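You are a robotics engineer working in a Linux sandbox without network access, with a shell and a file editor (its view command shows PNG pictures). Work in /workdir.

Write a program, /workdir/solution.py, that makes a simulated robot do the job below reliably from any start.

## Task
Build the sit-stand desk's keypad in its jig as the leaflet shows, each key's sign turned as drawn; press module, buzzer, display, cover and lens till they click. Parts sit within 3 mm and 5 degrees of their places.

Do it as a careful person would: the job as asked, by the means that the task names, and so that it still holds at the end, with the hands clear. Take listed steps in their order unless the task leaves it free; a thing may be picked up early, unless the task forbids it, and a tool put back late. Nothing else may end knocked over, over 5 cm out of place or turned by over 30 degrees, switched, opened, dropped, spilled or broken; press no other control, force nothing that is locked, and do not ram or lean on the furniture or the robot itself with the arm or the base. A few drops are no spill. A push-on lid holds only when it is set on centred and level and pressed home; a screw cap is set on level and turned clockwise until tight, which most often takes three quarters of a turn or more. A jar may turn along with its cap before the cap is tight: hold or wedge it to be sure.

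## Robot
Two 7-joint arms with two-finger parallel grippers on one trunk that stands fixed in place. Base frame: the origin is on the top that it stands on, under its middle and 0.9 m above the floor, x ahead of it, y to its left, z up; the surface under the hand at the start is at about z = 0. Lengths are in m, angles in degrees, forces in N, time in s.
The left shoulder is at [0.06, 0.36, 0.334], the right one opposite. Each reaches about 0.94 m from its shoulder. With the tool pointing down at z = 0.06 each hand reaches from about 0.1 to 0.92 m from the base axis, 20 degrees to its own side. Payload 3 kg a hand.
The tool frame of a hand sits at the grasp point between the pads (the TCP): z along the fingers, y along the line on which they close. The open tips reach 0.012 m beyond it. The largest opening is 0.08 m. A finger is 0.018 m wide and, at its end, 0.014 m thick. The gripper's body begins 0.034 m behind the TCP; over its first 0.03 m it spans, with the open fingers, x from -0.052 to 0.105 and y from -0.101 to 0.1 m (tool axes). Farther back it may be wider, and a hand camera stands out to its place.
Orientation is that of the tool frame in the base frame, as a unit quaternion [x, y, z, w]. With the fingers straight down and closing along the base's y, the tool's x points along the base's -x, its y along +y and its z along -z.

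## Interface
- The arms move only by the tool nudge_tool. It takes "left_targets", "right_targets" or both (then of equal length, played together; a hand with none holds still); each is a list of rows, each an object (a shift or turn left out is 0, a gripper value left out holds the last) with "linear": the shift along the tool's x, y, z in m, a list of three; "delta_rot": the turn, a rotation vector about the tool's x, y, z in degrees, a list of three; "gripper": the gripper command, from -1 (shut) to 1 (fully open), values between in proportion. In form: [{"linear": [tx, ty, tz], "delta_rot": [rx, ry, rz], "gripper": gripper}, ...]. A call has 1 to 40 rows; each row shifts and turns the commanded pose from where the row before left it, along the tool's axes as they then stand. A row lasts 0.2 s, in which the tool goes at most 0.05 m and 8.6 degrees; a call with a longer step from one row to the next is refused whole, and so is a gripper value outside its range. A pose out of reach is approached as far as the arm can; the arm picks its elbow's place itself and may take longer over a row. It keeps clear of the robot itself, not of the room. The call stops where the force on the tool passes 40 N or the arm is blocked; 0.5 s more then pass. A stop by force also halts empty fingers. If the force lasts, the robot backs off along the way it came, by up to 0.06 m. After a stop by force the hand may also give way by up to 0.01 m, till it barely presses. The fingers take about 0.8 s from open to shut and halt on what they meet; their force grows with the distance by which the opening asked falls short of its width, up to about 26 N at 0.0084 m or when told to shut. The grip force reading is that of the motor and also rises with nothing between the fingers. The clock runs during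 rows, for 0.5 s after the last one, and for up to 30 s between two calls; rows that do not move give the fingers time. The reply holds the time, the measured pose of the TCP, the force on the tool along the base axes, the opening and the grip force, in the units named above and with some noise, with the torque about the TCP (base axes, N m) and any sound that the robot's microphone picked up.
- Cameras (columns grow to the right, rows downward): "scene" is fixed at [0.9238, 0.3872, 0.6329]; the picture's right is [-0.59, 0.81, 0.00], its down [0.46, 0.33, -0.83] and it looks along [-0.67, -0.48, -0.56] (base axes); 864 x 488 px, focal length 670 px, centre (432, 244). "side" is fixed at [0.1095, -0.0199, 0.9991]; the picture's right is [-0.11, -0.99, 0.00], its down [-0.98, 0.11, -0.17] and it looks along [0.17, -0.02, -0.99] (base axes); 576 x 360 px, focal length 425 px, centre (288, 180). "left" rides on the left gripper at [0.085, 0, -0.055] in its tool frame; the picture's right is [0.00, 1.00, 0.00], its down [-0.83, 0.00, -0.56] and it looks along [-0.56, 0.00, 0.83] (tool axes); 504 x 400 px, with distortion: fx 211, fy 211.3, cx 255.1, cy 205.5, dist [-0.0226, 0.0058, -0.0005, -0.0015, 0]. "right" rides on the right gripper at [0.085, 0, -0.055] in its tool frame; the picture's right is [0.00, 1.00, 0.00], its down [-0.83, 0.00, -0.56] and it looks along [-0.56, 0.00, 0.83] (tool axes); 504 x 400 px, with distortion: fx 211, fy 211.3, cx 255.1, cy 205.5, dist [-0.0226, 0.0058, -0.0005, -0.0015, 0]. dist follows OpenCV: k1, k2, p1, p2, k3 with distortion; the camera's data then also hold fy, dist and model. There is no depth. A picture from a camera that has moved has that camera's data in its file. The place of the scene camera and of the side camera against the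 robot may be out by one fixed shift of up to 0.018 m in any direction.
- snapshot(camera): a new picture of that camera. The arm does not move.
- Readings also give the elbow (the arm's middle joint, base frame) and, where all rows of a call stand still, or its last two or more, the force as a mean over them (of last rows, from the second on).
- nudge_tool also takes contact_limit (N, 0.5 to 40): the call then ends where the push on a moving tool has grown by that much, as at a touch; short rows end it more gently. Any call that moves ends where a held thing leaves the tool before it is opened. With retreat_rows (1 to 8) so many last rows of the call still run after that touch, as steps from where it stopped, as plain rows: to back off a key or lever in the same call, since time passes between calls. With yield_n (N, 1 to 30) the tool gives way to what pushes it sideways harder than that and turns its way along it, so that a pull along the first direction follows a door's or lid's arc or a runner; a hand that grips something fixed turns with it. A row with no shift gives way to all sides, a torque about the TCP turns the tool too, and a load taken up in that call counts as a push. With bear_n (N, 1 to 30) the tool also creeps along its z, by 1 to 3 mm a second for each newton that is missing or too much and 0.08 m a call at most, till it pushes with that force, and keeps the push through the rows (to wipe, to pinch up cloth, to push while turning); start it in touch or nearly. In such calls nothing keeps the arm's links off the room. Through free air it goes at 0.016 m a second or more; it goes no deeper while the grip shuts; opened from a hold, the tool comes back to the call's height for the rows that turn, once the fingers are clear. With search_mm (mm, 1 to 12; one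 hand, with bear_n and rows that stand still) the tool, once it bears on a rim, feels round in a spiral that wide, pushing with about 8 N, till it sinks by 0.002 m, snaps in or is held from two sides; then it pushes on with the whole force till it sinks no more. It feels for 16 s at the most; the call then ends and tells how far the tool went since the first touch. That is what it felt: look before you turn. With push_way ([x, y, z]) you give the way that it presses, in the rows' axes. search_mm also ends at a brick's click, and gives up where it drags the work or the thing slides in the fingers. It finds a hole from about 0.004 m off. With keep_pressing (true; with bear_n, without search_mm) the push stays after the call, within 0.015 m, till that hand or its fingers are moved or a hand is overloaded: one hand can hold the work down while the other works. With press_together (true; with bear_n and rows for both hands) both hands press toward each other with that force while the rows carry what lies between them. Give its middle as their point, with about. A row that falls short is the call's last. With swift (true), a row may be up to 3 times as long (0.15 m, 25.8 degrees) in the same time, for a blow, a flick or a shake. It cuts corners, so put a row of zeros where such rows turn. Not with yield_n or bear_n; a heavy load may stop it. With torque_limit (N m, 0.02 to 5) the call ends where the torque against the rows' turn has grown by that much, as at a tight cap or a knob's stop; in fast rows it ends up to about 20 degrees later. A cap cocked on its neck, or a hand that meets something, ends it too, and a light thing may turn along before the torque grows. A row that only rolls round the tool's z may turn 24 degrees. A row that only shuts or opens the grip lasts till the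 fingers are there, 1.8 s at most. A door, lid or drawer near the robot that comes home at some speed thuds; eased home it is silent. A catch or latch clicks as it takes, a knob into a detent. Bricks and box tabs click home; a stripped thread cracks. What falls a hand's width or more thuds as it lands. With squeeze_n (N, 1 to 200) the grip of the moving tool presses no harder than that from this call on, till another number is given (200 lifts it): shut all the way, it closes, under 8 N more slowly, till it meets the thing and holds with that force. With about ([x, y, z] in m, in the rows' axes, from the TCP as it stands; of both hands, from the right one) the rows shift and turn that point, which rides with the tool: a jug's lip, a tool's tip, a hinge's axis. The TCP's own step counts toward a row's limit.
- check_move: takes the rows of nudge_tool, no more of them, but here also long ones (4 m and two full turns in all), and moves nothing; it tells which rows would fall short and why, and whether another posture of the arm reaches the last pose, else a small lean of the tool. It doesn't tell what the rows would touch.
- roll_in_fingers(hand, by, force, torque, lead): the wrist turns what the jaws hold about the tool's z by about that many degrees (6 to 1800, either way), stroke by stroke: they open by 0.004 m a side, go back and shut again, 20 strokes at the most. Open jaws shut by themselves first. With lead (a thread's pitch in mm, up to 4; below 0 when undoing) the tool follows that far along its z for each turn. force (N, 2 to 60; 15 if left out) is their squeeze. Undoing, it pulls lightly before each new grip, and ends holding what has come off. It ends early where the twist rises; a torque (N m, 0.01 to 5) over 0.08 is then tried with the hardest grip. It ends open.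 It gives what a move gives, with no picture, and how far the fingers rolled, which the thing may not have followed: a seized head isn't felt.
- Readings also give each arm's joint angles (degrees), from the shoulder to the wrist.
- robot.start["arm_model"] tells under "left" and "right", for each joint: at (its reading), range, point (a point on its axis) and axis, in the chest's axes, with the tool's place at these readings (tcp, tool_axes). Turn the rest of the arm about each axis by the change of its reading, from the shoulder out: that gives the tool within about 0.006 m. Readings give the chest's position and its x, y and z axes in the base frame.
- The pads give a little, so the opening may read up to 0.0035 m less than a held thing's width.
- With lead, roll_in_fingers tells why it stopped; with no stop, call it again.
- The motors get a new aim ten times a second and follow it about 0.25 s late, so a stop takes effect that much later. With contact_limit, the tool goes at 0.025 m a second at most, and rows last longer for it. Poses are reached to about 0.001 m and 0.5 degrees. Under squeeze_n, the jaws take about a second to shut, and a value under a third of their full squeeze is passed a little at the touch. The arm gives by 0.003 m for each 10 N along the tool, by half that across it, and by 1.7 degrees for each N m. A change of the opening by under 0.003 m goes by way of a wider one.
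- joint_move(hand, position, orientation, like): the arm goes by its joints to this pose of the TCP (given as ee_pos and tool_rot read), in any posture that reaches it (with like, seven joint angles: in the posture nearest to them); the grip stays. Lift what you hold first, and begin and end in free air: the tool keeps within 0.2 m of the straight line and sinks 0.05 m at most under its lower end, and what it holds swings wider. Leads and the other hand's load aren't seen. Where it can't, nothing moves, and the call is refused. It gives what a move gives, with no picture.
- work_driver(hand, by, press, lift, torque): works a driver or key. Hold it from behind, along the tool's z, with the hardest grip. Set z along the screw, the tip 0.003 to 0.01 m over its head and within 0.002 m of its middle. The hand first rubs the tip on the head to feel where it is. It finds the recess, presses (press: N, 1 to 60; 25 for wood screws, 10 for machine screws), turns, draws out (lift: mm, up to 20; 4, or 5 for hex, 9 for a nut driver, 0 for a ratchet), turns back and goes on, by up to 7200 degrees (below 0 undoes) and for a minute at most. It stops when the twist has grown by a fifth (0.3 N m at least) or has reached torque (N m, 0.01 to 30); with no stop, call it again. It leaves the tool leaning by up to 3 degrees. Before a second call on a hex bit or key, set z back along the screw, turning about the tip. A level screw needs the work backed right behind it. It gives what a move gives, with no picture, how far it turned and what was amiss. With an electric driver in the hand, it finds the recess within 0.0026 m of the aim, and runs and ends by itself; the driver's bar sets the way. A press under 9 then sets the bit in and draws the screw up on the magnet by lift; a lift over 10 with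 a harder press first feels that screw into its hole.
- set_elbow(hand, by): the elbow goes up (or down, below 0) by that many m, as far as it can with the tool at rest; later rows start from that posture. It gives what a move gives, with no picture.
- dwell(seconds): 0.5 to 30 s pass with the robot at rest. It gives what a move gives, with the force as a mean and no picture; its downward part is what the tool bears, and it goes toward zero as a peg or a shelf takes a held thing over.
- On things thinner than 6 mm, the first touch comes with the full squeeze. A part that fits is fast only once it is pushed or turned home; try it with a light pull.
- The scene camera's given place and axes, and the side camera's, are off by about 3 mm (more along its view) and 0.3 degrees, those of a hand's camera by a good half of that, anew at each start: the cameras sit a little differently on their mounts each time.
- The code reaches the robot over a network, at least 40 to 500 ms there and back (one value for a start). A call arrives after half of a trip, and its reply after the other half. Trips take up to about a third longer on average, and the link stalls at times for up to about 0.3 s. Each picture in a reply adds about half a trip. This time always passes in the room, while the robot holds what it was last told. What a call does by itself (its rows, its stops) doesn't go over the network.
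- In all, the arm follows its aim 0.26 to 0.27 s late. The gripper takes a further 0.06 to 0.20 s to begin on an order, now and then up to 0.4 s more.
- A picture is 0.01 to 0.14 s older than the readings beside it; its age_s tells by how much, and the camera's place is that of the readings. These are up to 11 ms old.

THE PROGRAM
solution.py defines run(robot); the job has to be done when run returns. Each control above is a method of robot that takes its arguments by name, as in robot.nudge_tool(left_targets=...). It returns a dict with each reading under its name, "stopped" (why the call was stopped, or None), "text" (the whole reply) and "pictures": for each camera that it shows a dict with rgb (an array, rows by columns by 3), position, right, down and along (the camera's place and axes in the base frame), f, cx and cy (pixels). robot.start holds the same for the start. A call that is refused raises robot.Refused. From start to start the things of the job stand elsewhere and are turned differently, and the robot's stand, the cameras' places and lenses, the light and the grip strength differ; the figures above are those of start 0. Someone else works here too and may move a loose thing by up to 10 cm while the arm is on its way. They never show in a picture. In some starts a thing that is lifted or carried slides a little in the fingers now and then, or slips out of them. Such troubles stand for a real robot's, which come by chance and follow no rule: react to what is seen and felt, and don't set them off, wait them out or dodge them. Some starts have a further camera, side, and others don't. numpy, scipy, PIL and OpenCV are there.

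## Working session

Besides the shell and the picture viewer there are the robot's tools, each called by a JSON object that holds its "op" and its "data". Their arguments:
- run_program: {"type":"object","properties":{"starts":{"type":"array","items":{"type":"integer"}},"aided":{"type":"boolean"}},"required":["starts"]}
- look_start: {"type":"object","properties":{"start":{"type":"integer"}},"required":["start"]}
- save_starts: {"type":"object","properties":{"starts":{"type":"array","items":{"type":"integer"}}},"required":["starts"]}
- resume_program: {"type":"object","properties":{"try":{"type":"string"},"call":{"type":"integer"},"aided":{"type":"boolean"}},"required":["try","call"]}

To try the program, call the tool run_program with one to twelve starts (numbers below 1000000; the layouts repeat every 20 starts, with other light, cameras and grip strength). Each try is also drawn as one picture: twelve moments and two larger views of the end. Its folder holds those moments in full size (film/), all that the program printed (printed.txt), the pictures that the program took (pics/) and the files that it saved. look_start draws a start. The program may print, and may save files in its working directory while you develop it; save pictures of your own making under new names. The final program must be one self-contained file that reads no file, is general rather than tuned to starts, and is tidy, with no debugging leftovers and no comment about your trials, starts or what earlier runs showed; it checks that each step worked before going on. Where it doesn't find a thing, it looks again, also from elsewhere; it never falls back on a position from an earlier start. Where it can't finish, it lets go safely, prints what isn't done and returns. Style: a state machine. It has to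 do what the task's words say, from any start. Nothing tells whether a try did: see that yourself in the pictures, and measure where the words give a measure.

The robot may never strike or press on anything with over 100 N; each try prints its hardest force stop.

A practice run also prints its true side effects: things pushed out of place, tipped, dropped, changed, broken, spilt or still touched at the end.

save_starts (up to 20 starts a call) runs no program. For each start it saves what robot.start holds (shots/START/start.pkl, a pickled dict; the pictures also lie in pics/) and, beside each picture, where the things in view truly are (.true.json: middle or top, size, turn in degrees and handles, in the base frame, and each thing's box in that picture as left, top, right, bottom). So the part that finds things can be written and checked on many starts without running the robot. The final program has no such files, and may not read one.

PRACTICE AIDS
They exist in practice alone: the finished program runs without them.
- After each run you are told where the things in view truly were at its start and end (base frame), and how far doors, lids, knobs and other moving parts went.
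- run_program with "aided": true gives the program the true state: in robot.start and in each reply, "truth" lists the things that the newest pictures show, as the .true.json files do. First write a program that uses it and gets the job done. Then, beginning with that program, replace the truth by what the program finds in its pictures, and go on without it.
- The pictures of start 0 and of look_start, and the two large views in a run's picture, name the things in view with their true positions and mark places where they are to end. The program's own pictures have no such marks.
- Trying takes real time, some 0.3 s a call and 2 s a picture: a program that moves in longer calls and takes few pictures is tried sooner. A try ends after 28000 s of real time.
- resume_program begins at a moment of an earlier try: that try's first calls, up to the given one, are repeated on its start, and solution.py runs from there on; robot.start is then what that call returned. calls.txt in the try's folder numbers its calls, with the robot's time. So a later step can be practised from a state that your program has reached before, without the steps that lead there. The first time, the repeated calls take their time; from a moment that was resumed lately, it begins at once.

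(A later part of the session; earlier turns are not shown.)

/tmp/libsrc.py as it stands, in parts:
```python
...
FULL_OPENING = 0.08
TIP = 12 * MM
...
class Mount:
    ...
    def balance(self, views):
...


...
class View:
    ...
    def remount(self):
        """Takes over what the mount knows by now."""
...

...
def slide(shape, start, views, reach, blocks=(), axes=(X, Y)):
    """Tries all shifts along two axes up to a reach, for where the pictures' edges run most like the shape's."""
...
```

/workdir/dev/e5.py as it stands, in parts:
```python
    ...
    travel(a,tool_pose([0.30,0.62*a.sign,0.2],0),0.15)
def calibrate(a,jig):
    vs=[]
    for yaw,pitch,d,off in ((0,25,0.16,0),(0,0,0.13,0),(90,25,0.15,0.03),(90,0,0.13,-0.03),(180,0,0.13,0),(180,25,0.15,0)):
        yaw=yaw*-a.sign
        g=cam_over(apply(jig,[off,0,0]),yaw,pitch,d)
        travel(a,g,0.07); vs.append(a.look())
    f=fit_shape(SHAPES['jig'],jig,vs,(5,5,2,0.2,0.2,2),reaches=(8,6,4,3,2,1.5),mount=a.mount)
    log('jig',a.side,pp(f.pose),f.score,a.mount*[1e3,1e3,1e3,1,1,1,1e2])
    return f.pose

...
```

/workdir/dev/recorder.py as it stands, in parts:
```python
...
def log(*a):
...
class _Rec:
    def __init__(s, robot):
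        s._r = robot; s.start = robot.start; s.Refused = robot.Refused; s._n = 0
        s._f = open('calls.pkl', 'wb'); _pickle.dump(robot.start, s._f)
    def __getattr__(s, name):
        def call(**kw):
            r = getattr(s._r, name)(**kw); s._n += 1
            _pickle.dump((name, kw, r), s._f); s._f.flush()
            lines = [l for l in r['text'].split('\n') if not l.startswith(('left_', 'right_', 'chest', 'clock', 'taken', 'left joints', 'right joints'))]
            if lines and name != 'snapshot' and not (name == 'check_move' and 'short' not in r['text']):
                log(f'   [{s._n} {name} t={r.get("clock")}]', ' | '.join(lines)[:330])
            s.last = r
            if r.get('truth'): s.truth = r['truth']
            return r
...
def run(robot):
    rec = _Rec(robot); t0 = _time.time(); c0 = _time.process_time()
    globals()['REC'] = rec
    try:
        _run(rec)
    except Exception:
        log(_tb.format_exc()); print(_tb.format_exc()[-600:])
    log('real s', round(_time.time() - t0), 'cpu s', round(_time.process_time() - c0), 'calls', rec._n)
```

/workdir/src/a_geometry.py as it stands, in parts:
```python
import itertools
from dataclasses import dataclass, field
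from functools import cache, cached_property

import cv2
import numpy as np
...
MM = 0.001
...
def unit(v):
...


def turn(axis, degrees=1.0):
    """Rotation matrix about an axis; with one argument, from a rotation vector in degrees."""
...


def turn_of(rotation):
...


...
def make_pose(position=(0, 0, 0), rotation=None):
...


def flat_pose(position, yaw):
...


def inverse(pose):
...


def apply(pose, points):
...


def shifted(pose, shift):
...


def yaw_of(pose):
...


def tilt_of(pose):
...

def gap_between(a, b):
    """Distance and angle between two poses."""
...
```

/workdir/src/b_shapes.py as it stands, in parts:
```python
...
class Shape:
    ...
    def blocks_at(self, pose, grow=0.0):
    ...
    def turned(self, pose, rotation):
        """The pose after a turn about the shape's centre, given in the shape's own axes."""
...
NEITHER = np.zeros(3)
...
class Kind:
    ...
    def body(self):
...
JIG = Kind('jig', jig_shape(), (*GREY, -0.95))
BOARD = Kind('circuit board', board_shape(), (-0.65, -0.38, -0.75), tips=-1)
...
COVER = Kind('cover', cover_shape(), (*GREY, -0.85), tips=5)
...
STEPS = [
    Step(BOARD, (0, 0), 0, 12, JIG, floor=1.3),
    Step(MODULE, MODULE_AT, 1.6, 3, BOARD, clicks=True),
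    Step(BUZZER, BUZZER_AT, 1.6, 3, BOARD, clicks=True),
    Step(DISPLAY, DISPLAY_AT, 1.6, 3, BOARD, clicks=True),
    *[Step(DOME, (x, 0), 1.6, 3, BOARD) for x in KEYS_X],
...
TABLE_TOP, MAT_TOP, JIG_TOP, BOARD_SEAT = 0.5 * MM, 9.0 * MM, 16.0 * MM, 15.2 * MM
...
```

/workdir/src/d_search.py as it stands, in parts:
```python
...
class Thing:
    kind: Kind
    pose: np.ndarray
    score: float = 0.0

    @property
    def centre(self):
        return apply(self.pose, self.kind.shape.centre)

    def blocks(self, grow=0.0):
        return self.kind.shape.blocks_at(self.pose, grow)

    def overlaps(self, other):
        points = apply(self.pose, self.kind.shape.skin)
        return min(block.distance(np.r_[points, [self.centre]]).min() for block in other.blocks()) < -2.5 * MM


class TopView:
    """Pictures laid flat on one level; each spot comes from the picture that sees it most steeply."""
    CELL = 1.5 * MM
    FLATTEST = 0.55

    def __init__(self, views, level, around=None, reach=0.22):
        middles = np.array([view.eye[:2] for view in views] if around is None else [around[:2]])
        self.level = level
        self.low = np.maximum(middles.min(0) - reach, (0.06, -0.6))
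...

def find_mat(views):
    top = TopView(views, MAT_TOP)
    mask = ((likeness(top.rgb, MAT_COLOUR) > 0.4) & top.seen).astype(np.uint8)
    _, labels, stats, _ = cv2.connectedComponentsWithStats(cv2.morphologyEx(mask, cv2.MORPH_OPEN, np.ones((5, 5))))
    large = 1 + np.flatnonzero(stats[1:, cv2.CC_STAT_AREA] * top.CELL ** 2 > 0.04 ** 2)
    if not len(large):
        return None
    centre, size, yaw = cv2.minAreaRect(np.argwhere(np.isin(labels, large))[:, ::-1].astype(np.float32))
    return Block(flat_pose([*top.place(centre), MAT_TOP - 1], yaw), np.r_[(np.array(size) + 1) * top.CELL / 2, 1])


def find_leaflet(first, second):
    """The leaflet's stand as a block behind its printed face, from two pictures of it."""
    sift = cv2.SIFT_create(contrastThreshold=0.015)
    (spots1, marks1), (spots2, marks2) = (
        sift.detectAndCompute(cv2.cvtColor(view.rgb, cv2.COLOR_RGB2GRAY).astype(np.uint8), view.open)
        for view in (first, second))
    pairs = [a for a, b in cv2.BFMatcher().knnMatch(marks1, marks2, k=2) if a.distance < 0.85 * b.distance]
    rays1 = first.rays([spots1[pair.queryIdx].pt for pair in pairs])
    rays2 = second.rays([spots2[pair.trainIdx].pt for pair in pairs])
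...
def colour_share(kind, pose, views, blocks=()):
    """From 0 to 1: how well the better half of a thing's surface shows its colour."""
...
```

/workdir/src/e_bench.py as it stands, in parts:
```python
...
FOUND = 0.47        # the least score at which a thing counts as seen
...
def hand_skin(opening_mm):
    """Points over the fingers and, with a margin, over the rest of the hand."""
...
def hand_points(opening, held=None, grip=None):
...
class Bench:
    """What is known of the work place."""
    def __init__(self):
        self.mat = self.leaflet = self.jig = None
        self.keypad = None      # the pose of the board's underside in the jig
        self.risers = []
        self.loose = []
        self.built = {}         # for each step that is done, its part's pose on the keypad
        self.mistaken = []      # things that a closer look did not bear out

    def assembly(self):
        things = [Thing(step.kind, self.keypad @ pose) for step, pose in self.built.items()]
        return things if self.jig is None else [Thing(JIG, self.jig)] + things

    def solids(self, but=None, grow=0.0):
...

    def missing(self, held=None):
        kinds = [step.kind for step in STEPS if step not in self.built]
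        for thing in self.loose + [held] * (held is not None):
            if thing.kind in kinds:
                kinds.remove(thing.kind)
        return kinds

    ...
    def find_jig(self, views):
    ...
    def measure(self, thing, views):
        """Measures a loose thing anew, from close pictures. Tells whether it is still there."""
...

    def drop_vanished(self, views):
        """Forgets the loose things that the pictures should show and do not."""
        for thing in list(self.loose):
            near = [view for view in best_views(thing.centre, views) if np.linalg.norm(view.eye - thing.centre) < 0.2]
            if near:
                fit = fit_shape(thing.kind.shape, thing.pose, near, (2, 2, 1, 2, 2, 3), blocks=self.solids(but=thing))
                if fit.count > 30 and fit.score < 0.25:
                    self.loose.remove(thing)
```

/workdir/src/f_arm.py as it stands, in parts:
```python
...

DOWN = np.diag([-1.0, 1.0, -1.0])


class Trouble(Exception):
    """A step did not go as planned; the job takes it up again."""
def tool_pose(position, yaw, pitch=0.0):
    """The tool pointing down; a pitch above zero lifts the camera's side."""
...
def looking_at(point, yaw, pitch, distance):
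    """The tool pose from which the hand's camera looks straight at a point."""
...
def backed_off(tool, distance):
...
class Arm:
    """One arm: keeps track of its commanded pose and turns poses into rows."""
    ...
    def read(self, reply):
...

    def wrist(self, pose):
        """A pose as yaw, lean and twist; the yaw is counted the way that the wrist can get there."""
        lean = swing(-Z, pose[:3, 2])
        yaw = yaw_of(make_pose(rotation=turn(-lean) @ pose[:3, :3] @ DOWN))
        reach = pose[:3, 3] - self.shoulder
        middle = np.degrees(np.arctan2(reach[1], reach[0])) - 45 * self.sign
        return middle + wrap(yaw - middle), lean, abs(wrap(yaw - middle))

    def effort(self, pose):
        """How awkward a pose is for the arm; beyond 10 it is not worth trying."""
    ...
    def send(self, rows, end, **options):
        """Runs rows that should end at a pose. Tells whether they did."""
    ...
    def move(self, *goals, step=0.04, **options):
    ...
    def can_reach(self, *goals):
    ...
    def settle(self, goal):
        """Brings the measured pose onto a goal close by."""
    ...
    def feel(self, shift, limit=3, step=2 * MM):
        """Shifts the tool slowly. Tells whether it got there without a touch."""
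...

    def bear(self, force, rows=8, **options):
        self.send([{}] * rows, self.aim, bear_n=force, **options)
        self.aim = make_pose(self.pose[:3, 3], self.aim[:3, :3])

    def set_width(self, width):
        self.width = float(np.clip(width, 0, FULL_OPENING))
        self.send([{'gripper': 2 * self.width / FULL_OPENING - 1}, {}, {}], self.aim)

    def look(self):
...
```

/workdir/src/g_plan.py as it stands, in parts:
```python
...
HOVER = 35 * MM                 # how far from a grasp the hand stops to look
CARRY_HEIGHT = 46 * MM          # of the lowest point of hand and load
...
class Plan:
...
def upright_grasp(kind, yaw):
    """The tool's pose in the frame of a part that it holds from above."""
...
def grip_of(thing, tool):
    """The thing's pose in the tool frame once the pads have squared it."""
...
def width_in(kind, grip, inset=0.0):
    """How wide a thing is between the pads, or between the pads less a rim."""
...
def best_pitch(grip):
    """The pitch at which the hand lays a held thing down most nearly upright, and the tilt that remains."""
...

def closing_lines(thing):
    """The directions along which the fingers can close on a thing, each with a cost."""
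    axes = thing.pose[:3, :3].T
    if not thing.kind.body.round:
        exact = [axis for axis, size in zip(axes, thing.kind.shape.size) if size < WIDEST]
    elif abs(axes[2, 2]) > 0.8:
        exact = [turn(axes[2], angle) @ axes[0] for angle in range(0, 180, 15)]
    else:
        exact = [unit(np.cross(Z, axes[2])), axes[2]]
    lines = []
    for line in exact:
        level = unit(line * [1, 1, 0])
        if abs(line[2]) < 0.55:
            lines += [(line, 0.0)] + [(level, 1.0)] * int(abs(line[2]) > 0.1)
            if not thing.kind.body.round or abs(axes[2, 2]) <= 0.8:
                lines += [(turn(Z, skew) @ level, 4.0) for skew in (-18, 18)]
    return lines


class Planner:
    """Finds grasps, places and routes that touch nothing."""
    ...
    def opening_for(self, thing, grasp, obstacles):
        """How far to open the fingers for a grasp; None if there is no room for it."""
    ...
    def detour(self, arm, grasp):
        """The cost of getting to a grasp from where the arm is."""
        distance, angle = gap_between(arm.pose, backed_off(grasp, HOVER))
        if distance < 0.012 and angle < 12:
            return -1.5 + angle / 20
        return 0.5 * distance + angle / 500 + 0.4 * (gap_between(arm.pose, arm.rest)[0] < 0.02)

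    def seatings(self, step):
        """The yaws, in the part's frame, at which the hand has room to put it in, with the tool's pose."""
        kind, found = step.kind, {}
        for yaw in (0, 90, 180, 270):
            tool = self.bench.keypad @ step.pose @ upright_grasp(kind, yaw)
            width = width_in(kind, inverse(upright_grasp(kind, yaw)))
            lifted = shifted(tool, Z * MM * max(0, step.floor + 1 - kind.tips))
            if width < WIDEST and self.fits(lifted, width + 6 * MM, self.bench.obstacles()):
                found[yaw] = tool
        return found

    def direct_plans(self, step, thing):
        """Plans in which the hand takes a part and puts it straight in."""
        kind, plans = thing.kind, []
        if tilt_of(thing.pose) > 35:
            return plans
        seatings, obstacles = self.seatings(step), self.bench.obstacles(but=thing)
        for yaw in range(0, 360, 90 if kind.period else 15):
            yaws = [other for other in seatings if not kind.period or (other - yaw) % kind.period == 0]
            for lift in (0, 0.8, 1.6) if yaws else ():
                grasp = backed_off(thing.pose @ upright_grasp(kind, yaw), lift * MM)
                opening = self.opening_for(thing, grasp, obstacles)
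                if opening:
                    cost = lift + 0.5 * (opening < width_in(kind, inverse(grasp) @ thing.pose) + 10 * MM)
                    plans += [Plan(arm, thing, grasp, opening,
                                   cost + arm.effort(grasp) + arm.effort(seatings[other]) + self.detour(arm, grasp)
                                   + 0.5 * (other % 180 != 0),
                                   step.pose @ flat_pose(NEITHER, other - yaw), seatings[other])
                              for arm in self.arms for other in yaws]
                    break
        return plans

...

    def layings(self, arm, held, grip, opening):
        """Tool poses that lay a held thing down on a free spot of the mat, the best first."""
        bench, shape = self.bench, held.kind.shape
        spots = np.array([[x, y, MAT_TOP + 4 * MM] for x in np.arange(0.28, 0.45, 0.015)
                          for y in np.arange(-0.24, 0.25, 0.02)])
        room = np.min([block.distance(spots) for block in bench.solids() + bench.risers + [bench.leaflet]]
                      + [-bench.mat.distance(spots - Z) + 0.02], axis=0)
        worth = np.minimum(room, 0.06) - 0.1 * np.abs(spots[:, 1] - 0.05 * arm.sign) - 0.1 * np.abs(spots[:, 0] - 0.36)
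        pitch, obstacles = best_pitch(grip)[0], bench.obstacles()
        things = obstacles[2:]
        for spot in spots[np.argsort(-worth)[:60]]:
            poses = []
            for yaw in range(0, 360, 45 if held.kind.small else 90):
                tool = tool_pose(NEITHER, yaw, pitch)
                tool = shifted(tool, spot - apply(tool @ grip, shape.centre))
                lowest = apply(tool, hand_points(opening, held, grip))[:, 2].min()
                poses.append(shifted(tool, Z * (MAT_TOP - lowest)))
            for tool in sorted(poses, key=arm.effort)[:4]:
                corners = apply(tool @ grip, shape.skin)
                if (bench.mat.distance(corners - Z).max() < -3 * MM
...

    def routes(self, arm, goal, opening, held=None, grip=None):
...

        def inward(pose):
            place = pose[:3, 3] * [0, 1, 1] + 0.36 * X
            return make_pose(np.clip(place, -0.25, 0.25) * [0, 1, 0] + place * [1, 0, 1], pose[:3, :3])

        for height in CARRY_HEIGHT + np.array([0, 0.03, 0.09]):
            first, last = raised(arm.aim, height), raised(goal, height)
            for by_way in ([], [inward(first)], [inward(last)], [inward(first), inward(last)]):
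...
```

```bash
cd /workdir && python3 - <<'E'
s=open('src/f_arm.py').read()
a=s.index("    def bear(self"); b=s.index("    def set_width")
s=s[:a]+'''    def bear(self, force, **options):
        """Pushes along the fingers with a force, then eases off where the tool has got to."""
        self.send([{}] * 8, self.aim, bear_n=force, **options)
        if not self.stopped:
            push = max(0.0, -self.force @ self.pose[:3, 2])
            self.send([{'linear': [0, 0, -GIVE * push]}], self.pose)

'''+s[b:]
s=s.replace('''DOWN = np.diag([-1.0, 1.0, -1.0])
''','''DOWN = np.diag([-1.0, 1.0, -1.0])
GIVE = 0.3 * MM         # of the arm, along the tool, for each newton
''')
s=s.replace('''    def wrist(self, pose):''','''    @property
    def resting(self):
        return gap_between(self.pose, self.rest)[0] < 0.03

    def wrist(self, pose):''')
open('src/f_arm.py','w').write(s)

s=open('src/g_plan.py').read()
s=s.replace("0.4 * (gap_between(arm.pose, arm.rest)[0] < 0.02)","0.4 * arm.resting")
a=s.index("    def direct_plans"); b=s.index("    def layings")
s=s[:a]+'''    def direct_plans(self, step, things):
        """Plans in which the hand takes a part and puts it straight in, the best first."""
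        kind, seatings, plans = step.kind, self.seatings(step), []
        for thing in [thing for thing in things if tilt_of(thing.pose) < 35]:
            obstacles = self.bench.obstacles(but=thing)
            for yaw in range(0, 360, 90 if kind.period else 15):
                yaws = [other for other in seatings if not kind.period or (other - yaw) % kind.period == 0]
                for lift in (0, 0.8, 1.6) if yaws else ():
                    grasp = backed_off(thing.pose @ upright_grasp(kind, yaw), lift * MM)
                    opening = self.opening_for(thing, grasp, obstacles)
                    if opening:
                        cost = lift + 0.5 * (opening < width_in(kind, inverse(grasp) @ thing.pose) + 10 * MM)
                        plans += [Plan(arm, thing, grasp, opening,
                                       cost + arm.effort(grasp) + self.detour(arm, grasp)
                                       + arm.effort(seatings[other]) + 0.5 * (other % 180 != 0),
                                       step.pose @ flat_pose(NEITHER, other - yaw), seatings[other])
                                  for arm in self.arms for other in yaws]
                        break
        return sorted((plan for plan in plans if plan.cost < 10), key=lambda plan: plan.cost)

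    def shifting_plans(self, things):
        """Plans in which the hand takes a thing any way it can, to lay it down free and more upright."""
        options = []
        for thing in things:
            small, length = thing.kind.small, thing.kind.shape.size[0]
            for (line, cost), sign, pitch, share in itertools.product(
                    closing_lines(thing), (1, -1), (0, -26, -18, -10, 10, 20, 30, 40, 50) if small else (0,),
                    (0,) if small else (0, -0.15, 0.15, -0.3, 0.3)):
                across = sign * line
                along = turn(across, pitch) @ unit(across * across[2] - Z)
                tool = make_pose(apply(thing.pose, thing.kind.body.pose[:3, 3] + share * length * X),
                                 np.c_[np.cross(across, along), across, along])
                laying, tilt = best_pitch(grip_of(thing, tool))
                cost += max(0, tilt - 15) / 5 + (abs(pitch) + abs(laying)) / 60 + 6 * abs(share)
                options += [(cost + arm.effort(tool) + self.detour(arm, backed_off(tool, 9 * MM)), arm, thing, tool)
                            for arm in self.arms if arm.effort(tool) < 6]
        for cost, arm, thing, tool in sorted(options, key=lambda option: option[0]):
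            obstacles = self.bench.obstacles(but=thing)
            for depth in (6, 8.5, 10, 11.2, 12.2):
                grasp = backed_off(tool, depth * MM)
                grip = grip_of(thing, grasp)
                if width_in(thing.kind, grip, 1 * MM) > width_in(thing.kind, grip) - 1 * MM > 0:
                    opening = self.opening_for(thing, grasp, obstacles)
                    if opening:
                        yield Plan(arm, thing, grasp, opening, cost)
                        break

'''+s[b:]
s=s.replace('''        def inward(pose):
            place = pose[:3, 3] * [0, 1, 1] + 0.36 * X
            return make_pose(np.clip(place, -0.25, 0.25) * [0, 1, 0] + place * [1, 0, 1], pose[:3, :3])

''','')
s=s.replace('''def closing_lines(''','''def inward(pose):
    """The pose moved to the open middle of the work place."""
    return make_pose((0.37, np.clip(pose[1, 3], -0.2, 0.2), pose[2, 3]), pose[:3, :3])


def closing_lines(''')
open('src/g_plan.py','w').write(s)
E
cat > src/h_job.py <<'E'


# ---------------------------------------------------------------- the job

# Where each hand's camera looks straight down from, for the left arm; the right one is its mirror image.
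SURVEY_SPOTS = [(0.36, 0.38), (0.41, 0.30), (0.41, 0.19), (0.41, 0.08), (0.41, -0.03),
                (0.23, -0.03), (0.23, 0.08), (0.23, 0.19), (0.25, 0.29)]
OVERHEAD = 34       # the pitch at which the camera looks straight down


class State(Enum):
    CLEAR_VIEW = auto()
    FIND_LEAFLET = auto()
    SURVEY = auto()
    NEXT_STEP = auto()
    SEARCH = auto()
    CHOOSE_GRASP = auto()
    INSPECT = auto()
    PICK = auto()
    CARRY = auto()
    INSERT = auto()
    LAY_DOWN = auto()
    CHECK = auto()
    PRESS = auto()
    RECOVER = auto()
    LEAVE = auto()
    END = auto()


# How often a state may come up within one step before the job gives up.
LIMITS = {State.SURVEY: 3, State.SEARCH: 14, State.INSPECT: 30, State.INSERT: 12, State.LAY_DOWN: 12,
          State.PRESS: 6, State.RECOVER: 12}


class Job:
    """The state machine. Each state is a method of the same name that returns the next state."""

    def __init__(self, robot):
        self.arms = [Arm(robot, 'right'), Arm(robot, 'left')]
        self.bench = Bench()
        self.planner = Planner(self.bench, self.arms)
        self.arm = self.arms[0]
        self.step = self.plan = None
        self.held = self.grip = None        # the thing in the hand, and its pose in the tool frame
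        self.inspected = None               # the thing that was last measured from close by
        self.last_seen = None               # where to look first for a thing that is missing
        self.spoilt = []                    # grasps that went wrong
        self.searches = self.misses = self.presses = self.clicks_before = 0
        self.visits = Counter()

    def run(self):
        state = State.CLEAR_VIEW
        while state is not State.END:
            self.visits[state] += 1
            if self.visits[state] > LIMITS.get(state, np.inf):
                state = State.LEAVE
            try:
                state = getattr(self, state.name.lower())()
            except Trouble as trouble:
                print(f'{self.step.kind.name if self.step else "Preparing"}: {trouble}')
                state = State.RECOVER

    # -------- moving and looking

    def use(self, arm):
        """Puts the other arm out of the way."""
        if arm is not self.arm:
            self.park()
            self.arm = arm

    def park(self):
        if not self.arm.resting:
            self.travel(self.arm.rest)

    def route_to(self, goal):
        routes = self.planner.routes(self.arm, goal, self.arm.width, self.held, self.grip)
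        return next((route for route in itertools.islice(routes, 6) if self.arm.can_reach(*route)), None)

    def go(self, *goals, **options):
        if not self.arm.move(*goals, **options):
            raise Trouble(self.arm.stopped or 'the hand did not arrive')

    def travel(self, goal):
        route = self.route_to(goal)
        if route is None:
            raise Trouble('no free way for the hand')
        self.go(*route)

    def can_work_at(self, tool):
        above = backed_off(tool, HOVER)
        return (self.arm.can_reach(above, tool)
                or self.arm.can_reach(inward(self.arm.aim), inward(above), above, tool))

    def look_from(self, poses):
        """A picture from the first of the poses that the hand can take; the list is empty if there is none."""
        for pose in poses:
            if (self.arm.effort(pose) < 10
                    and self.planner.fits(pose, self.arm.width, self.bench.obstacles(), margin=5 * MM)
                    and self.can_work_at(pose)):
                route = self.route_to(pose)
                if route:
                    self.go(*route)
                    return [self.arm.look()]
        return []

    def second_look(self, point, tool):
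        """A picture of a point from another side than the camera has with the tool at a pose."""
        yaw, lean, _ = self.arm.wrist(tool)
        pitch = lean @ turn(Z, yaw) @ Y
        pitches = [other for other in (25, 10, 0, 40, -10) if abs(other - pitch) > 18]
        poses = [looking_at(point, yaw + more, other, distance)
                 for more in (0, 30, -30) for other in pitches for distance in (0.14, 0.17)]
        return self.look_from(poses + [backed_off(tool, 2.5 * HOVER)])

    def scan(self, shift=0.0):
        """Pictures of the whole work place, taken by both hands."""
        views = []
        for arm in sorted(self.arms, key=lambda arm: arm.resting):
            self.use(arm)
            if arm.width < 0.07:
                arm.set_width(FULL_OPENING)
            own = []
            for x, y in SURVEY_SPOTS:
                own += self.look_from(looking_at((x + more, (y + shift) * arm.sign, 0), -90 * arm.sign, OVERHEAD, 0.21)
                                      for more in (0, 0.03, 0.06, -0.03))
            if own:
                arm.mount.balance(own)
            views += own
        if not views:
            raise Trouble('the hands cannot look over the work place')
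        return views

    def calibrate(self):
        """Measures the jig and how the working hand's camera sits, from several sides."""
        arm, bench, views = self.arm, self.bench, []
        for yaw, pitch, distance in ((90, 30, 0.16), (90, 0, 0.13), (180, 0, 0.13), (0, -10, 0.15), (0, 30, 0.16)):
            views += self.look_from([looking_at(bench.jig[:3, 3], -yaw * arm.sign, pitch, distance)])
        fit = fit_shape(JIG.shape, bench.jig, views, (5, 5, 0.1, 0.1, 0.1, 2), (8, 6, 4, 3, 2, 1.5), mount=arm.mount)
        if len(views) < 2 or fit.score < 0.6:
            raise Trouble('the jig cannot be measured')
        return fit.pose

    # -------- states: getting to know the work place

    def clear_view(self):
        for arm in self.arms:
            self.arm = arm
            x, y, z = arm.pose[:3, 3]
            self.go(tool_pose((x, y, max(z, 0.35)), 0), tool_pose((min(x, 0.38), y, 0.35), 0), arm.rest)
            if arm.opening < 0.075:
                arm.set_width(FULL_OPENING)
        return State.FIND_LEAFLET

    def find_leaflet(self):
        for arm, pitch in itertools.product(self.arms, (-10, -20)):
            self.use(arm)
            views = [view for y in (0.12, -0.08)
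                     for view in self.look_from([tool_pose((0.34, y * arm.sign, 0.22), 0, pitch)])]
            self.bench.leaflet = len(views) == 2 and locate_leaflet(*views) or None
            if self.bench.leaflet:
                return State.SURVEY
        print('The leaflet is not to be seen.')
        return State.LEAVE

    def survey(self):
        bench = self.bench
        views = self.scan(0.03 * (self.visits[State.SURVEY] - 1))
        bench.mat = locate_mat(views)
        bench.jig = bench.mat and bench.find_jig(views)
        if bench.jig is None:
            return State.SURVEY
        jigs = []
        for arm in sorted(self.arms, key=lambda arm: arm.resting):
            self.use(arm)
            jigs.append(self.calibrate())
        bench.jig = flat_pose([*np.mean(jigs, axis=0)[:2, 3], JIG_TOP], np.mean([yaw_of(jig) for jig in jigs]))
        for view in views:
            view.remount()
        bench.mat = locate_mat(views)
        bench.search(views, bench.missing())
        return State.NEXT_STEP

    def next_step(self):
        self.step = next((step for step in STEPS if step not in self.bench.built), None)
        self.visits.clear()
        self.spoilt, self.last_seen, self.searches = [], None, 0
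        return State.CHOOSE_GRASP if self.step else State.LEAVE

    def search(self):
        """Looks for the missing parts: first around where one was last, then everywhere."""
        bench, before = self.bench, len(self.bench.loose)
        self.searches += 1
        if self.searches > 4:
            print(f'The {self.step.kind.name} is not to be found.')
            return State.LEAVE
        if self.searches == 1 and self.last_seen is not None:
            if self.arm.width < 0.05:
                self.arm.set_width(FULL_OPENING)
            yaw, views = self.arm.wrist(self.arm.aim)[0], []
            for shift in (0.05 * Y, -0.05 * Y):
                views += self.look_from(looking_at(self.last_seen + shift + more * X, other, OVERHEAD, 0.17)
                                        for more in (0, -0.05, 0.05) for other in (yaw, -90 * self.arm.sign))
        else:
            views = self.scan(0.025 * (self.searches - 2))
        if views:
            bench.drop_vanished(views)
            for on_things in (False, True):
                bench.search(views, bench.missing(), on_things)
        if self.searches == 3 and len(bench.loose) == before:
            bench.mistaken.clear()
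        self.inspected = None
        return State.CHOOSE_GRASP

    # -------- states: taking a part

    def choose_grasp(self):
        bench, planner = self.bench, self.planner
        things = [thing for thing in bench.loose if thing.kind is self.step.kind]
        if not things:
            return State.SEARCH
        in_the_way = [other for other in bench.loose if other not in things
                      and any(other.distance_to(thing) < 0.03 for thing in things)]
        usable = {}
        for plans in (planner.direct_plans(self.step, things), planner.shifting_plans(things),
                      planner.shifting_plans(in_the_way)):
            tried = 0
            for plan in plans:
                if usable.get(id(plan.seating), {}).get(plan.arm) is False or any(
                        arm is plan.arm and np.less(gap_between(grasp, plan.grasp), (3 * MM, 20)).all()
                        for arm, grasp in self.spoilt):
                    continue
                self.use(plan.arm)
                if plan.seating is not None and not usable.setdefault(id(plan.seating), {}).setdefault(
                        plan.arm, self.can_work_at(plan.seating)):
                    continue
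                if self.can_work_at(plan.grasp):
                    self.plan = plan
                    distance, angle = gap_between(self.arm.pose, backed_off(plan.grasp, HOVER))
                    ready = self.inspected is plan.thing and distance < 0.012 and angle < 12
                    return State.PICK if ready else State.INSPECT
                tried += 1
                if tried > (12 if plan.seating is not None else 80):
                    break
        self.spoilt = []
        for thing in things:
            bench.loose.remove(thing)
        self.last_seen = things[0].centre
        raise Trouble('there is no way to take it')

    def inspect(self):
        plan, arm, bench = self.plan, self.arm, self.bench
        thing, hover = plan.thing, backed_off(plan.grasp, HOVER)
        self.inspected, self.last_seen = None, thing.centre
        if abs(arm.width - plan.opening) > 4 * MM:
            arm.set_width(plan.opening)
        views = self.second_look(thing.centre, plan.grasp)
        route = self.route_to(hover)
        if route is None:
            self.spoilt.append((arm, plan.grasp))
            return State.CHOOSE_GRASP
        self.go(*route)
        views.append(arm.look())
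        count, before = len(bench.loose), Thing(thing.kind, thing.pose)
        if bench.measure(thing, views):
            self.inspected, self.searches = thing, 0
        else:
            bench.loose.remove(thing)
            bench.mistaken.append(before)
        bench.drop_vanished(views)
        if len(bench.loose) < count:
            bench.search(views, bench.missing())
        return State.CHOOSE_GRASP

    def pick(self):
        plan, arm = self.plan, self.arm
        thing, self.inspected = plan.thing, None
        if abs(arm.width - plan.opening) > 3 * MM:
            arm.set_width(plan.opening)
        self.go(backed_off(plan.grasp, HOVER))
        self.spoilt.append((arm, plan.grasp))
        for distance in (HOVER - 8 * MM, 8 * MM):
            arrived = arm.feel(plan.grasp[:3, 2] * distance, limit=4, step=min(4 * MM, distance / 4))
            if not arrived and gap_between(arm.pose, plan.grasp)[0] > 2 * MM:
                raise Trouble('the fingers met something on the way down')
            if distance > 8 * MM:
                arm.settle(backed_off(plan.grasp, 8 * MM))
        if arrived:
            arm.settle(plan.grasp)
        arm.set_width(0)
        grip = grip_of(thing, arm.pose)
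        width = width_in(thing.kind, grip)
        if not -4 * MM < arm.opening - width < 2 * MM:
            arm.set_width(plan.opening)
            raise Trouble('the fingers did not close on it')
        self.held, self.grip, arm.width = thing, grip, width
        self.bench.loose.remove(thing)
        self.misses = self.presses = 0
        if not arm.feel(12 * MM * Z, limit=8, step=4 * MM):
            raise Trouble(arm.stopped or 'it does not come up')
        self.spoilt.pop()
        return State.LAY_DOWN if plan.seat is None else State.CARRY

    def lay_down(self):
        arm, held, bench = self.arm, self.held, self.bench
        for tool in itertools.islice(self.planner.layings(arm, held, self.grip, arm.width), 30):
            route = arm.effort(tool) < 6 and self.can_work_at(tool) and self.route_to(shifted(tool, 12 * MM * Z))
            if route:
                self.go(*route)
                break
        arm.feel(-Z * (apply(arm.pose, hand_points(arm.width, held, self.grip))[:, 2].min() - MAT_TOP + 3 * MM))
        self.last_seen = apply(arm.pose @ self.grip, held.kind.shape.centre)
        held.pose = arm.pose @ self.grip
        self.release(10 * MM)
        if tilt_of(held.pose) < 8:
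            bench.loose.append(held)
        self.searches = 0
        return State.CHOOSE_GRASP if held in bench.loose else State.SEARCH

    def release(self, spare):
        self.arm.set_width(self.arm.width + spare)
        self.held = None
        self.go(backed_off(self.arm.aim, HOVER), step=0.02)

    # -------- states: putting a part in

    def tool_goal(self):
        return self.bench.place_of(self.step) @ inverse(self.step.pose) @ self.plan.seat @ inverse(self.grip)

    def carry(self):
        arm, step = self.arm, self.step
        hover = shifted(self.tool_goal(), Z * (step.entry + 18) * MM)
        if gap_between(arm.pose, hover)[0] < 0.03:
            self.go(hover)
        else:
            self.travel(hover)
        view = arm.look()
        if not self.grip_holds(view):
            print(f'{step.kind.name}: it has slid in the fingers')
            return State.LAY_DOWN
        self.bench.line_up(step.guide, [view], step.kind.shape.blocks_at(view.tool @ self.grip, 1 * MM))
        return State.INSERT

    def grip_holds(self, view):
        """Measures the held part in the fingers. Tells whether it can still be put in."""
        shape, axes, expected = self.held.kind.shape, view.tool[:3, :3], view.tool @ self.grip
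        if abs(self.arm.opening - self.arm.width) > 4 * MM:
            return False
        freedom = (0.5, 0.2, 1.0, 0.1, 3, 0.1)
        plain = fit_shape(shape, expected, [view], freedom, (3, 2, 1.5), axes=axes)
        starts = [slide(shape, shape.turned(expected, turn(self.grip[1, :3], pitch)), [view], 6 * MM,
                        axes=(0.3 * axes[:, 0], axes[:, 2])).pose for pitch in (0, -6, 6, -14, 14)]
        best = max([fit_shape(shape, start, [view], freedom, (3, 2, 1.5), axes=axes) for start in starts],
                   key=lambda fit: fit.score)
        fit = best if best.score > plain.score + 0.1 else plain
        distance, angle = gap_between(shape.turned(expected, np.eye(3)), fit.pose)
        return distance < 1.3 * MM and angle < 3.5 and fit.score > 0.25

    def insert(self):
        arm, step = self.arm, self.step
        goal = self.tool_goal()
        rest = max(0.0, step.floor - step.kind.tips) * MM

        def is_in():
            return arm.pose[2, 3] - goal[2, 3] < rest + 1.3 * MM

        above = shifted(goal, Z * (step.entry + 2) * MM)
        self.go(above, step=0.01)
        arm.settle(above)
        self.clicks_before = arm.clicks
        arm.feel(-Z * (step.entry + 5) * MM)
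        if not is_in() and arm.clicks == self.clicks_before:
            arm.bear(8, search_mm=3)
        if not is_in() and arm.clicks == self.clicks_before:
            print(f'{step.kind.name}: it does not go in')
            self.go(shifted(arm.aim, Z * (step.entry + 4) * MM), step=0.004)
            self.misses += 1
            return State.CARRY if self.misses < 2 else State.LAY_DOWN
        if step.clicks:
            arm.bear(14)
        self.release(6 * MM)
        return State.CHECK

    def check(self):
        arm, step, bench = self.arm, self.step, self.bench
        place = bench.place_of(step)
        views = [arm.look()] + self.second_look(place[:3, 3], arm.aim)
        thing = bench.measure_placed(step, views)
        shift = thing.pose[:3, 3] - bench.place_of(step)[:3, 3]
        clicked = arm.clicks > self.clicks_before
        on_place = thing.score > 0.4 and np.linalg.norm(shift[:2]) < 2 * MM and shift[2] < 6 * MM
        home = on_place and shift[2] < 1.5 * MM and tilt_of(thing.pose) < 4
        if clicked and step.clicks or home and not step.clicks:
            bench.built[step] = thing if home else Thing(step.kind, bench.place_of(step))
            return State.NEXT_STEP
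        if on_place and self.presses < 2:
            return State.PRESS
        self.last_seen, self.searches = place[:3, 3], 0
        if thing.score > FOUND:
            bench.loose.append(thing)
        raise Trouble('it is not home')

    def press(self):
        arm, step = self.arm, self.step
        size, place = step.kind.shape.size, self.bench.place_of(step)
        self.presses += 1
        arm.set_width(max(0.0, size[1] - 0.026) if size[1] > 0.03 else 0.0)
        yaw = yaw_of(self.plan.seating @ make_pose(rotation=DOWN))
        for share in (0,) if step.kind.small else (0, -0.42, 0.42):
            top = tool_pose(apply(place, (share * size[0], 0, size[2] + TIP)), yaw)
            self.travel(shifted(top, 10 * MM * Z))
            arm.feel(-14 * MM * Z)
            arm.bear(22 if step.clicks else 6)
            self.go(backed_off(arm.aim, HOVER), step=0.02)
        arm.set_width(size[1] + 0.02)
        return State.CHECK

    # -------- states: when it goes wrong, and the end

    def recover(self):
        arm = self.arm
        if self.bench.jig is None or self.step is None:
            arm.move(backed_off(arm.aim, 0.02))
            return State.SURVEY if self.bench.leaflet else State.CLEAR_VIEW
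        if self.held:
            self.last_seen, self.searches = arm.pose[:3, 3] * [1, 1, 0], 0
            arm.send([{}] * 3, arm.aim)
            if arm.opening > arm.width - 4 * MM:
                return State.LAY_DOWN
            self.held = None
            arm.set_width(arm.width + 6 * MM)
        arm.move(backed_off(arm.aim, max(0.0, CARRY_HEIGHT + TIP - arm.pose[2, 3])), step=0.01)
        self.inspected = None
        return State.CHOOSE_GRASP

    def leave(self):
        arm = self.arm
        if self.held:
            arm.feel(-Z * arm.pose[2, 3])
            arm.set_width(arm.width + 8 * MM)
            self.held = None
            arm.move(backed_off(arm.aim, HOVER), step=0.02)
        try:
            self.park()
        except Trouble:
            arm.move(shifted(arm.aim, 0.1 * Z))
        left = [step.kind.name for step in STEPS if step not in self.bench.built]
        print('Not done: ' + ', '.join(left) if left else 'The keypad is built.')
        return State.END


def run(robot):
    cv2.setNumThreads(1)
    Job(robot).run()
E
python3 - <<'E'
s=open('/workdir/src/a_geometry.py').read()
s=s.replace("import itertools\nfrom dataclasses import dataclass, field\n","import itertools\nfrom collections import Counter\nfrom dataclasses import dataclass, field\nfrom enum import Enum, auto\n")
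open('/workdir/src/a_geometry.py','w').write(s)
s=open('/workdir/src/d_search.py').read()
s=s.replace("def find_mat","def locate_mat").replace("def find_leaflet","def locate_leaflet")
a=s.index("    def overlaps"); b=s.index("class TopView")
s=s[:a]+'''    def distance_to(self, other):
        points = np.r_[apply(self.pose, self.kind.shape.skin), [self.centre]]
        return min(block.distance(points).min() for block in other.blocks())

    def overlaps(self, other):
        return min(self.distance_to(other), other.distance_to(self)) < -2.5 * MM


'''+s[b:]
open('/workdir/src/d_search.py','w').write(s)
s=open('/workdir/src/e_bench.py').read()
s=s.replace('''        self.keypad = None      # the pose of the board's underside in the jig
''','')
s=s.replace("self.built = {}         # for each step that is done, its part's pose on the keypad","self.built = {}         # for each step that is done, its part")
s=s.replace('''        things = [Thing(step.kind, self.keypad @ pose) for step, pose in self.built.items()]
        return things if self.jig is None else [Thing(JIG, self.jig)] + things
''','''        return [] if self.jig is None else [Thing(JIG, self.jig), *self.built.values()]

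    def place_of(self, step):
        """Where a step's part belongs, going by the part that guides it."""
        keypad = self.jig
        for other, thing in self.built.items():
            if thing.kind is step.guide:
                keypad = thing.pose @ inverse(other.pose)
        return flat_pose([*keypad[:2, 3], BOARD_SEAT], yaw_of(keypad)) @ step.pose

    def line_up(self, guide, views, blocks):
        """Measures a guide anew, since the keypad has some play in its jig."""
        for thing in self.built.values():
            if thing.kind is guide:
                others = [block for other in self.built.values() if other is not thing for block in other.blocks(MM)]
                fit = fit_shape(guide.shape, thing.pose, views, (1, 1, 0.05, 0.02, 0.02, 0.3), (3, 2, 1.5), blocks + others)
                if fit.count > 40 and fit.score > 0.55:
                    thing.pose = fit.pose

    def measure_placed(self, step, views):
        """The part of a step as it lies at its place."""
        shape = step.kind.shape
        self.line_up(step.guide, views, shape.blocks_at(self.place_of(step), 2 * MM))
        place = self.place_of(step)
        blocks = [block for thing in self.built.values() if thing.kind not in (BOARD, COVER) for block in thing.blocks()]
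        fits = [fit_shape(shape, slide(shape, shifted(place, rise * MM * Z), views, 2 * MM, blocks).pose, views,
                          (1, 1, 1, 3, 3, 2), (3, 2, 1.5), blocks) for rise in (0, 2, 4, 6)]
        fit = max(fits, key=lambda fit: fit.score - 10 * abs(fit.pose[2, 3] - place[2, 3]))
        return Thing(step.kind, fit.pose, fit.score * min(1.0, 0.3 + 1.4 * colour_share(step.kind, fit.pose, views, blocks)))
''')
s=s.replace('''    def missing(self, held=None):
        kinds = [step.kind for step in STEPS if step not in self.built]
        for thing in self.loose + [held] * (held is not None):''','''    def missing(self):
        kinds = [step.kind for step in STEPS if step not in self.built]
        for thing in self.loose:''')
open('/workdir/src/e_bench.py','w').write(s)
s=open('/workdir/src/g_plan.py').read()
s=s.replace("tool = self.bench.keypad @ step.pose @ upright_grasp(kind, yaw)","tool = self.bench.place_of(step) @ upright_grasp(kind, yaw)")
open('/workdir/src/g_plan.py','w').write(s)
E
sed -i 's/find_mat/locate_mat/; s/find_leaflet/locate_leaflet/' dev/t*.py
cat > dev/trace.py <<'E'


# ================= development only: logs the states
def pp(P): return ' '.join('%.2f'%v for v in np.r_[P[:3,3]*1e3,turn_of(P[:3,:3]@turn(Z,-yaw_of(P)))[:2],yaw_of(P)])
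def _wrap(cls,name,after=None,before=None):
    f=getattr(cls,name)
    def g(*a,**k):
        b=before(*a,**k) if before else None
        r=f(*a,**k)
        if after: after(r,b,*a,**k)
        return r
    setattr(cls,name,g)
def _state_before(name):
    def f(job):
        globals()['JOB']=job
        log(f'{name} #{REC._n} t={REC.clock} cpu={_time.process_time():.0f} {job.arm.side} {job.step.kind.name if job.step else ""}')
        if name in('CHOOSE_GRASP','NEXT_STEP'):
            _pickle.dump((REC._n,name,[(t.kind.name,t.pose,t.score) for t in job.bench.loose],{STEPS.index(s):t.pose for s,t in job.bench.built.items()},job.bench.jig,[vars(b) for b in (job.bench.mat,job.bench.leaflet,*job.bench.risers)],[(a.mount.error,np.median(a.mount.offsets,axis=0),a.mount.white) for a in job.arms]),_STATES); _STATES.flush()
    return f
_STATES=open('states.pkl','wb')
for _s in State:
    if _s is not State.END: _wrap(Job,_s.name.lower(),before=_state_before(_s.name))
_wrap(Job,'choose_grasp',after=lambda r,b,j: r in(State.PICK,State.INSPECT) and log('   plan',j.plan.arm.side,j.plan.thing.kind.name,'direct' if j.plan.seat is not None else 'shift','cost %.1f'%j.plan.cost,'open %.0f'%(j.plan.opening*1e3),'grasp',pp(j.plan.grasp@make_pose(rotation=DOWN))))
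_wrap(Job,'calibrate',after=lambda r,b,j: log('   jig',pp(r),j.arm.mount.error*[1e3,1e3,1e3,1,1,1,1e2]))
_wrap(Bench,'add',after=lambda r,b,s,t: log('   found',t.kind.name,pp(t.pose),'%.2f'%t.score))
_wrap(Bench,'measure',before=lambda s,t,v:t.pose,after=lambda r,b,s,t,v: log('   measure',t.kind.name,pp(t.pose),'%.2f'%t.score,'moved %.1f'%(np.linalg.norm(t.pose[:3,3]-b[:3,3])*1e3),len(v)))
_wrap(Bench,'drop_vanished',before=lambda s,v:list(s.loose),after=lambda r,b,s,v:[log('   vanished',t.kind.name,pp(t.pose)) for t in b if t not in s.loose])
_wrap(Bench,'measure_placed',after=lambda r,b,s,st,v: log('   placed',st.kind.name,pp(inverse(s.place_of(st))@r.pose),'%.2f'%r.score,len(v)))
_wrap(Bench,'line_up',after=lambda r,b,s,g,v,bl:[log('   guide',g.name,pp(inverse(s.jig)@t.pose)) for t in s.built.values() if t.kind is g])
def _z(j):
    if j.held and j.plan.seat is not None and _STATE_NOW()=='insert': return pp(inverse(j.bench.place_of(j.step))@j.arm.pose@j.grip@inverse(j.plan.seat)@j.step.pose)
    return pp(j.arm.pose@make_pose(rotation=DOWN))
def _STATE_NOW():
    import sys
    f=sys._getframe()
    while f:
        if f.f_code.co_name=='insert': return 'insert'
        f=f.f_back
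for _n in('feel','bear'):
    _wrap(Arm,_n,after=lambda r,b,a,*x,_n=_n,**k: log('  ',_n,r,k,_z(JOB),a.force))
_wrap(Arm,'settle',after=lambda r,b,a,g: log('   settle',np.round((a.pose[:3,3]-g[:3,3])*1e3,1),'%.1f'%gap_between(a.pose,g)[1]))
_wrap(Arm,'set_width',after=lambda r,b,a,w: w==0 and log('   closed %.1f'%(a.opening*1e3)))
_fit=fit_shape
def fit_shape(shape,start,views,freedom,*a,**k):
    r=_fit(shape,start,views,freedom,*a,**k)
    if freedom[1]==0.2: _G.append((r,views[0]))
    return r
_G=[]
def _grip(r,b,j,v):
    if _G:
        for f in (_G[0][0],max((g[0] for g in _G[1:]),key=lambda f:f.score)):
            c=j.held.kind.shape.centre; e=v.tool@j.grip
            log('   inhand',np.round(v.tool[:3,:3].T@(apply(f.pose,c)-apply(e,c))*1e3,1),np.round(v.tool[:3,:3].T@turn_of(f.pose[:3,:3]@e[:3,:3].T),1),'%.2f'%f.score,f.count)
    _G.clear()
_wrap(Job,'grip_holds',after=_grip)
_print=print
def print(*a):
    log('PRINT',*a); _print(*[str(x)[:110] for x in a])
E
python3 - <<'E'
s=open('/workdir/dev/recorder.py').read()
s=s.replace("s._n = 0\n","s._n = 0; s.clock = 0\n")
s=s.replace("            s.last = r\n","            s.last = r; s.clock = r.get('clock', s.clock)\n")
s=s.replace("""            if lines and name != 'snapshot' and not (name == 'check_move' and 'short' not in r['text']):
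                log(f'   [{s._n} {name} t={r.get("clock")}]', ' | '.join(lines)[:330])""","""            lines = [l for l in lines if 'changed by as much' not in l and not l.startswith('stops so far')]
            if lines and name != 'snapshot' and not (name == 'check_move' and 'short' not in r['text']):
                log(f'   [{s._n} {name[:5]}]', ' | '.join(lines)[:(130 if name == 'check_move' else 260)])""")
s=s.replace("print(_tb.format_exc()[-600:])","_print(_tb.format_exc()[-600:])")
open('/workdir/dev/recorder.py','w').write(s)
E
cat > dev/mk.sh <<'E'
#!/bin/bash
cd /workdir; dev/build.sh src/[a-z]_*.py dev/trace.py dev/recorder.py
E
chmod +x dev/mk.sh; dev/mk.sh; python3 -c "import pyflakes" 2>&1; python3 -c "
exec(open('/workdir/dev/lib.py').read()); print(len(hand_skin(30)))"
```

```text
1837 solution.py
Traceback (most recent call last):
  File "<string>", line 1, in <module>
    import pyflakes
ModuleNotFoundError: No module named 'pyflakes'
6022
```

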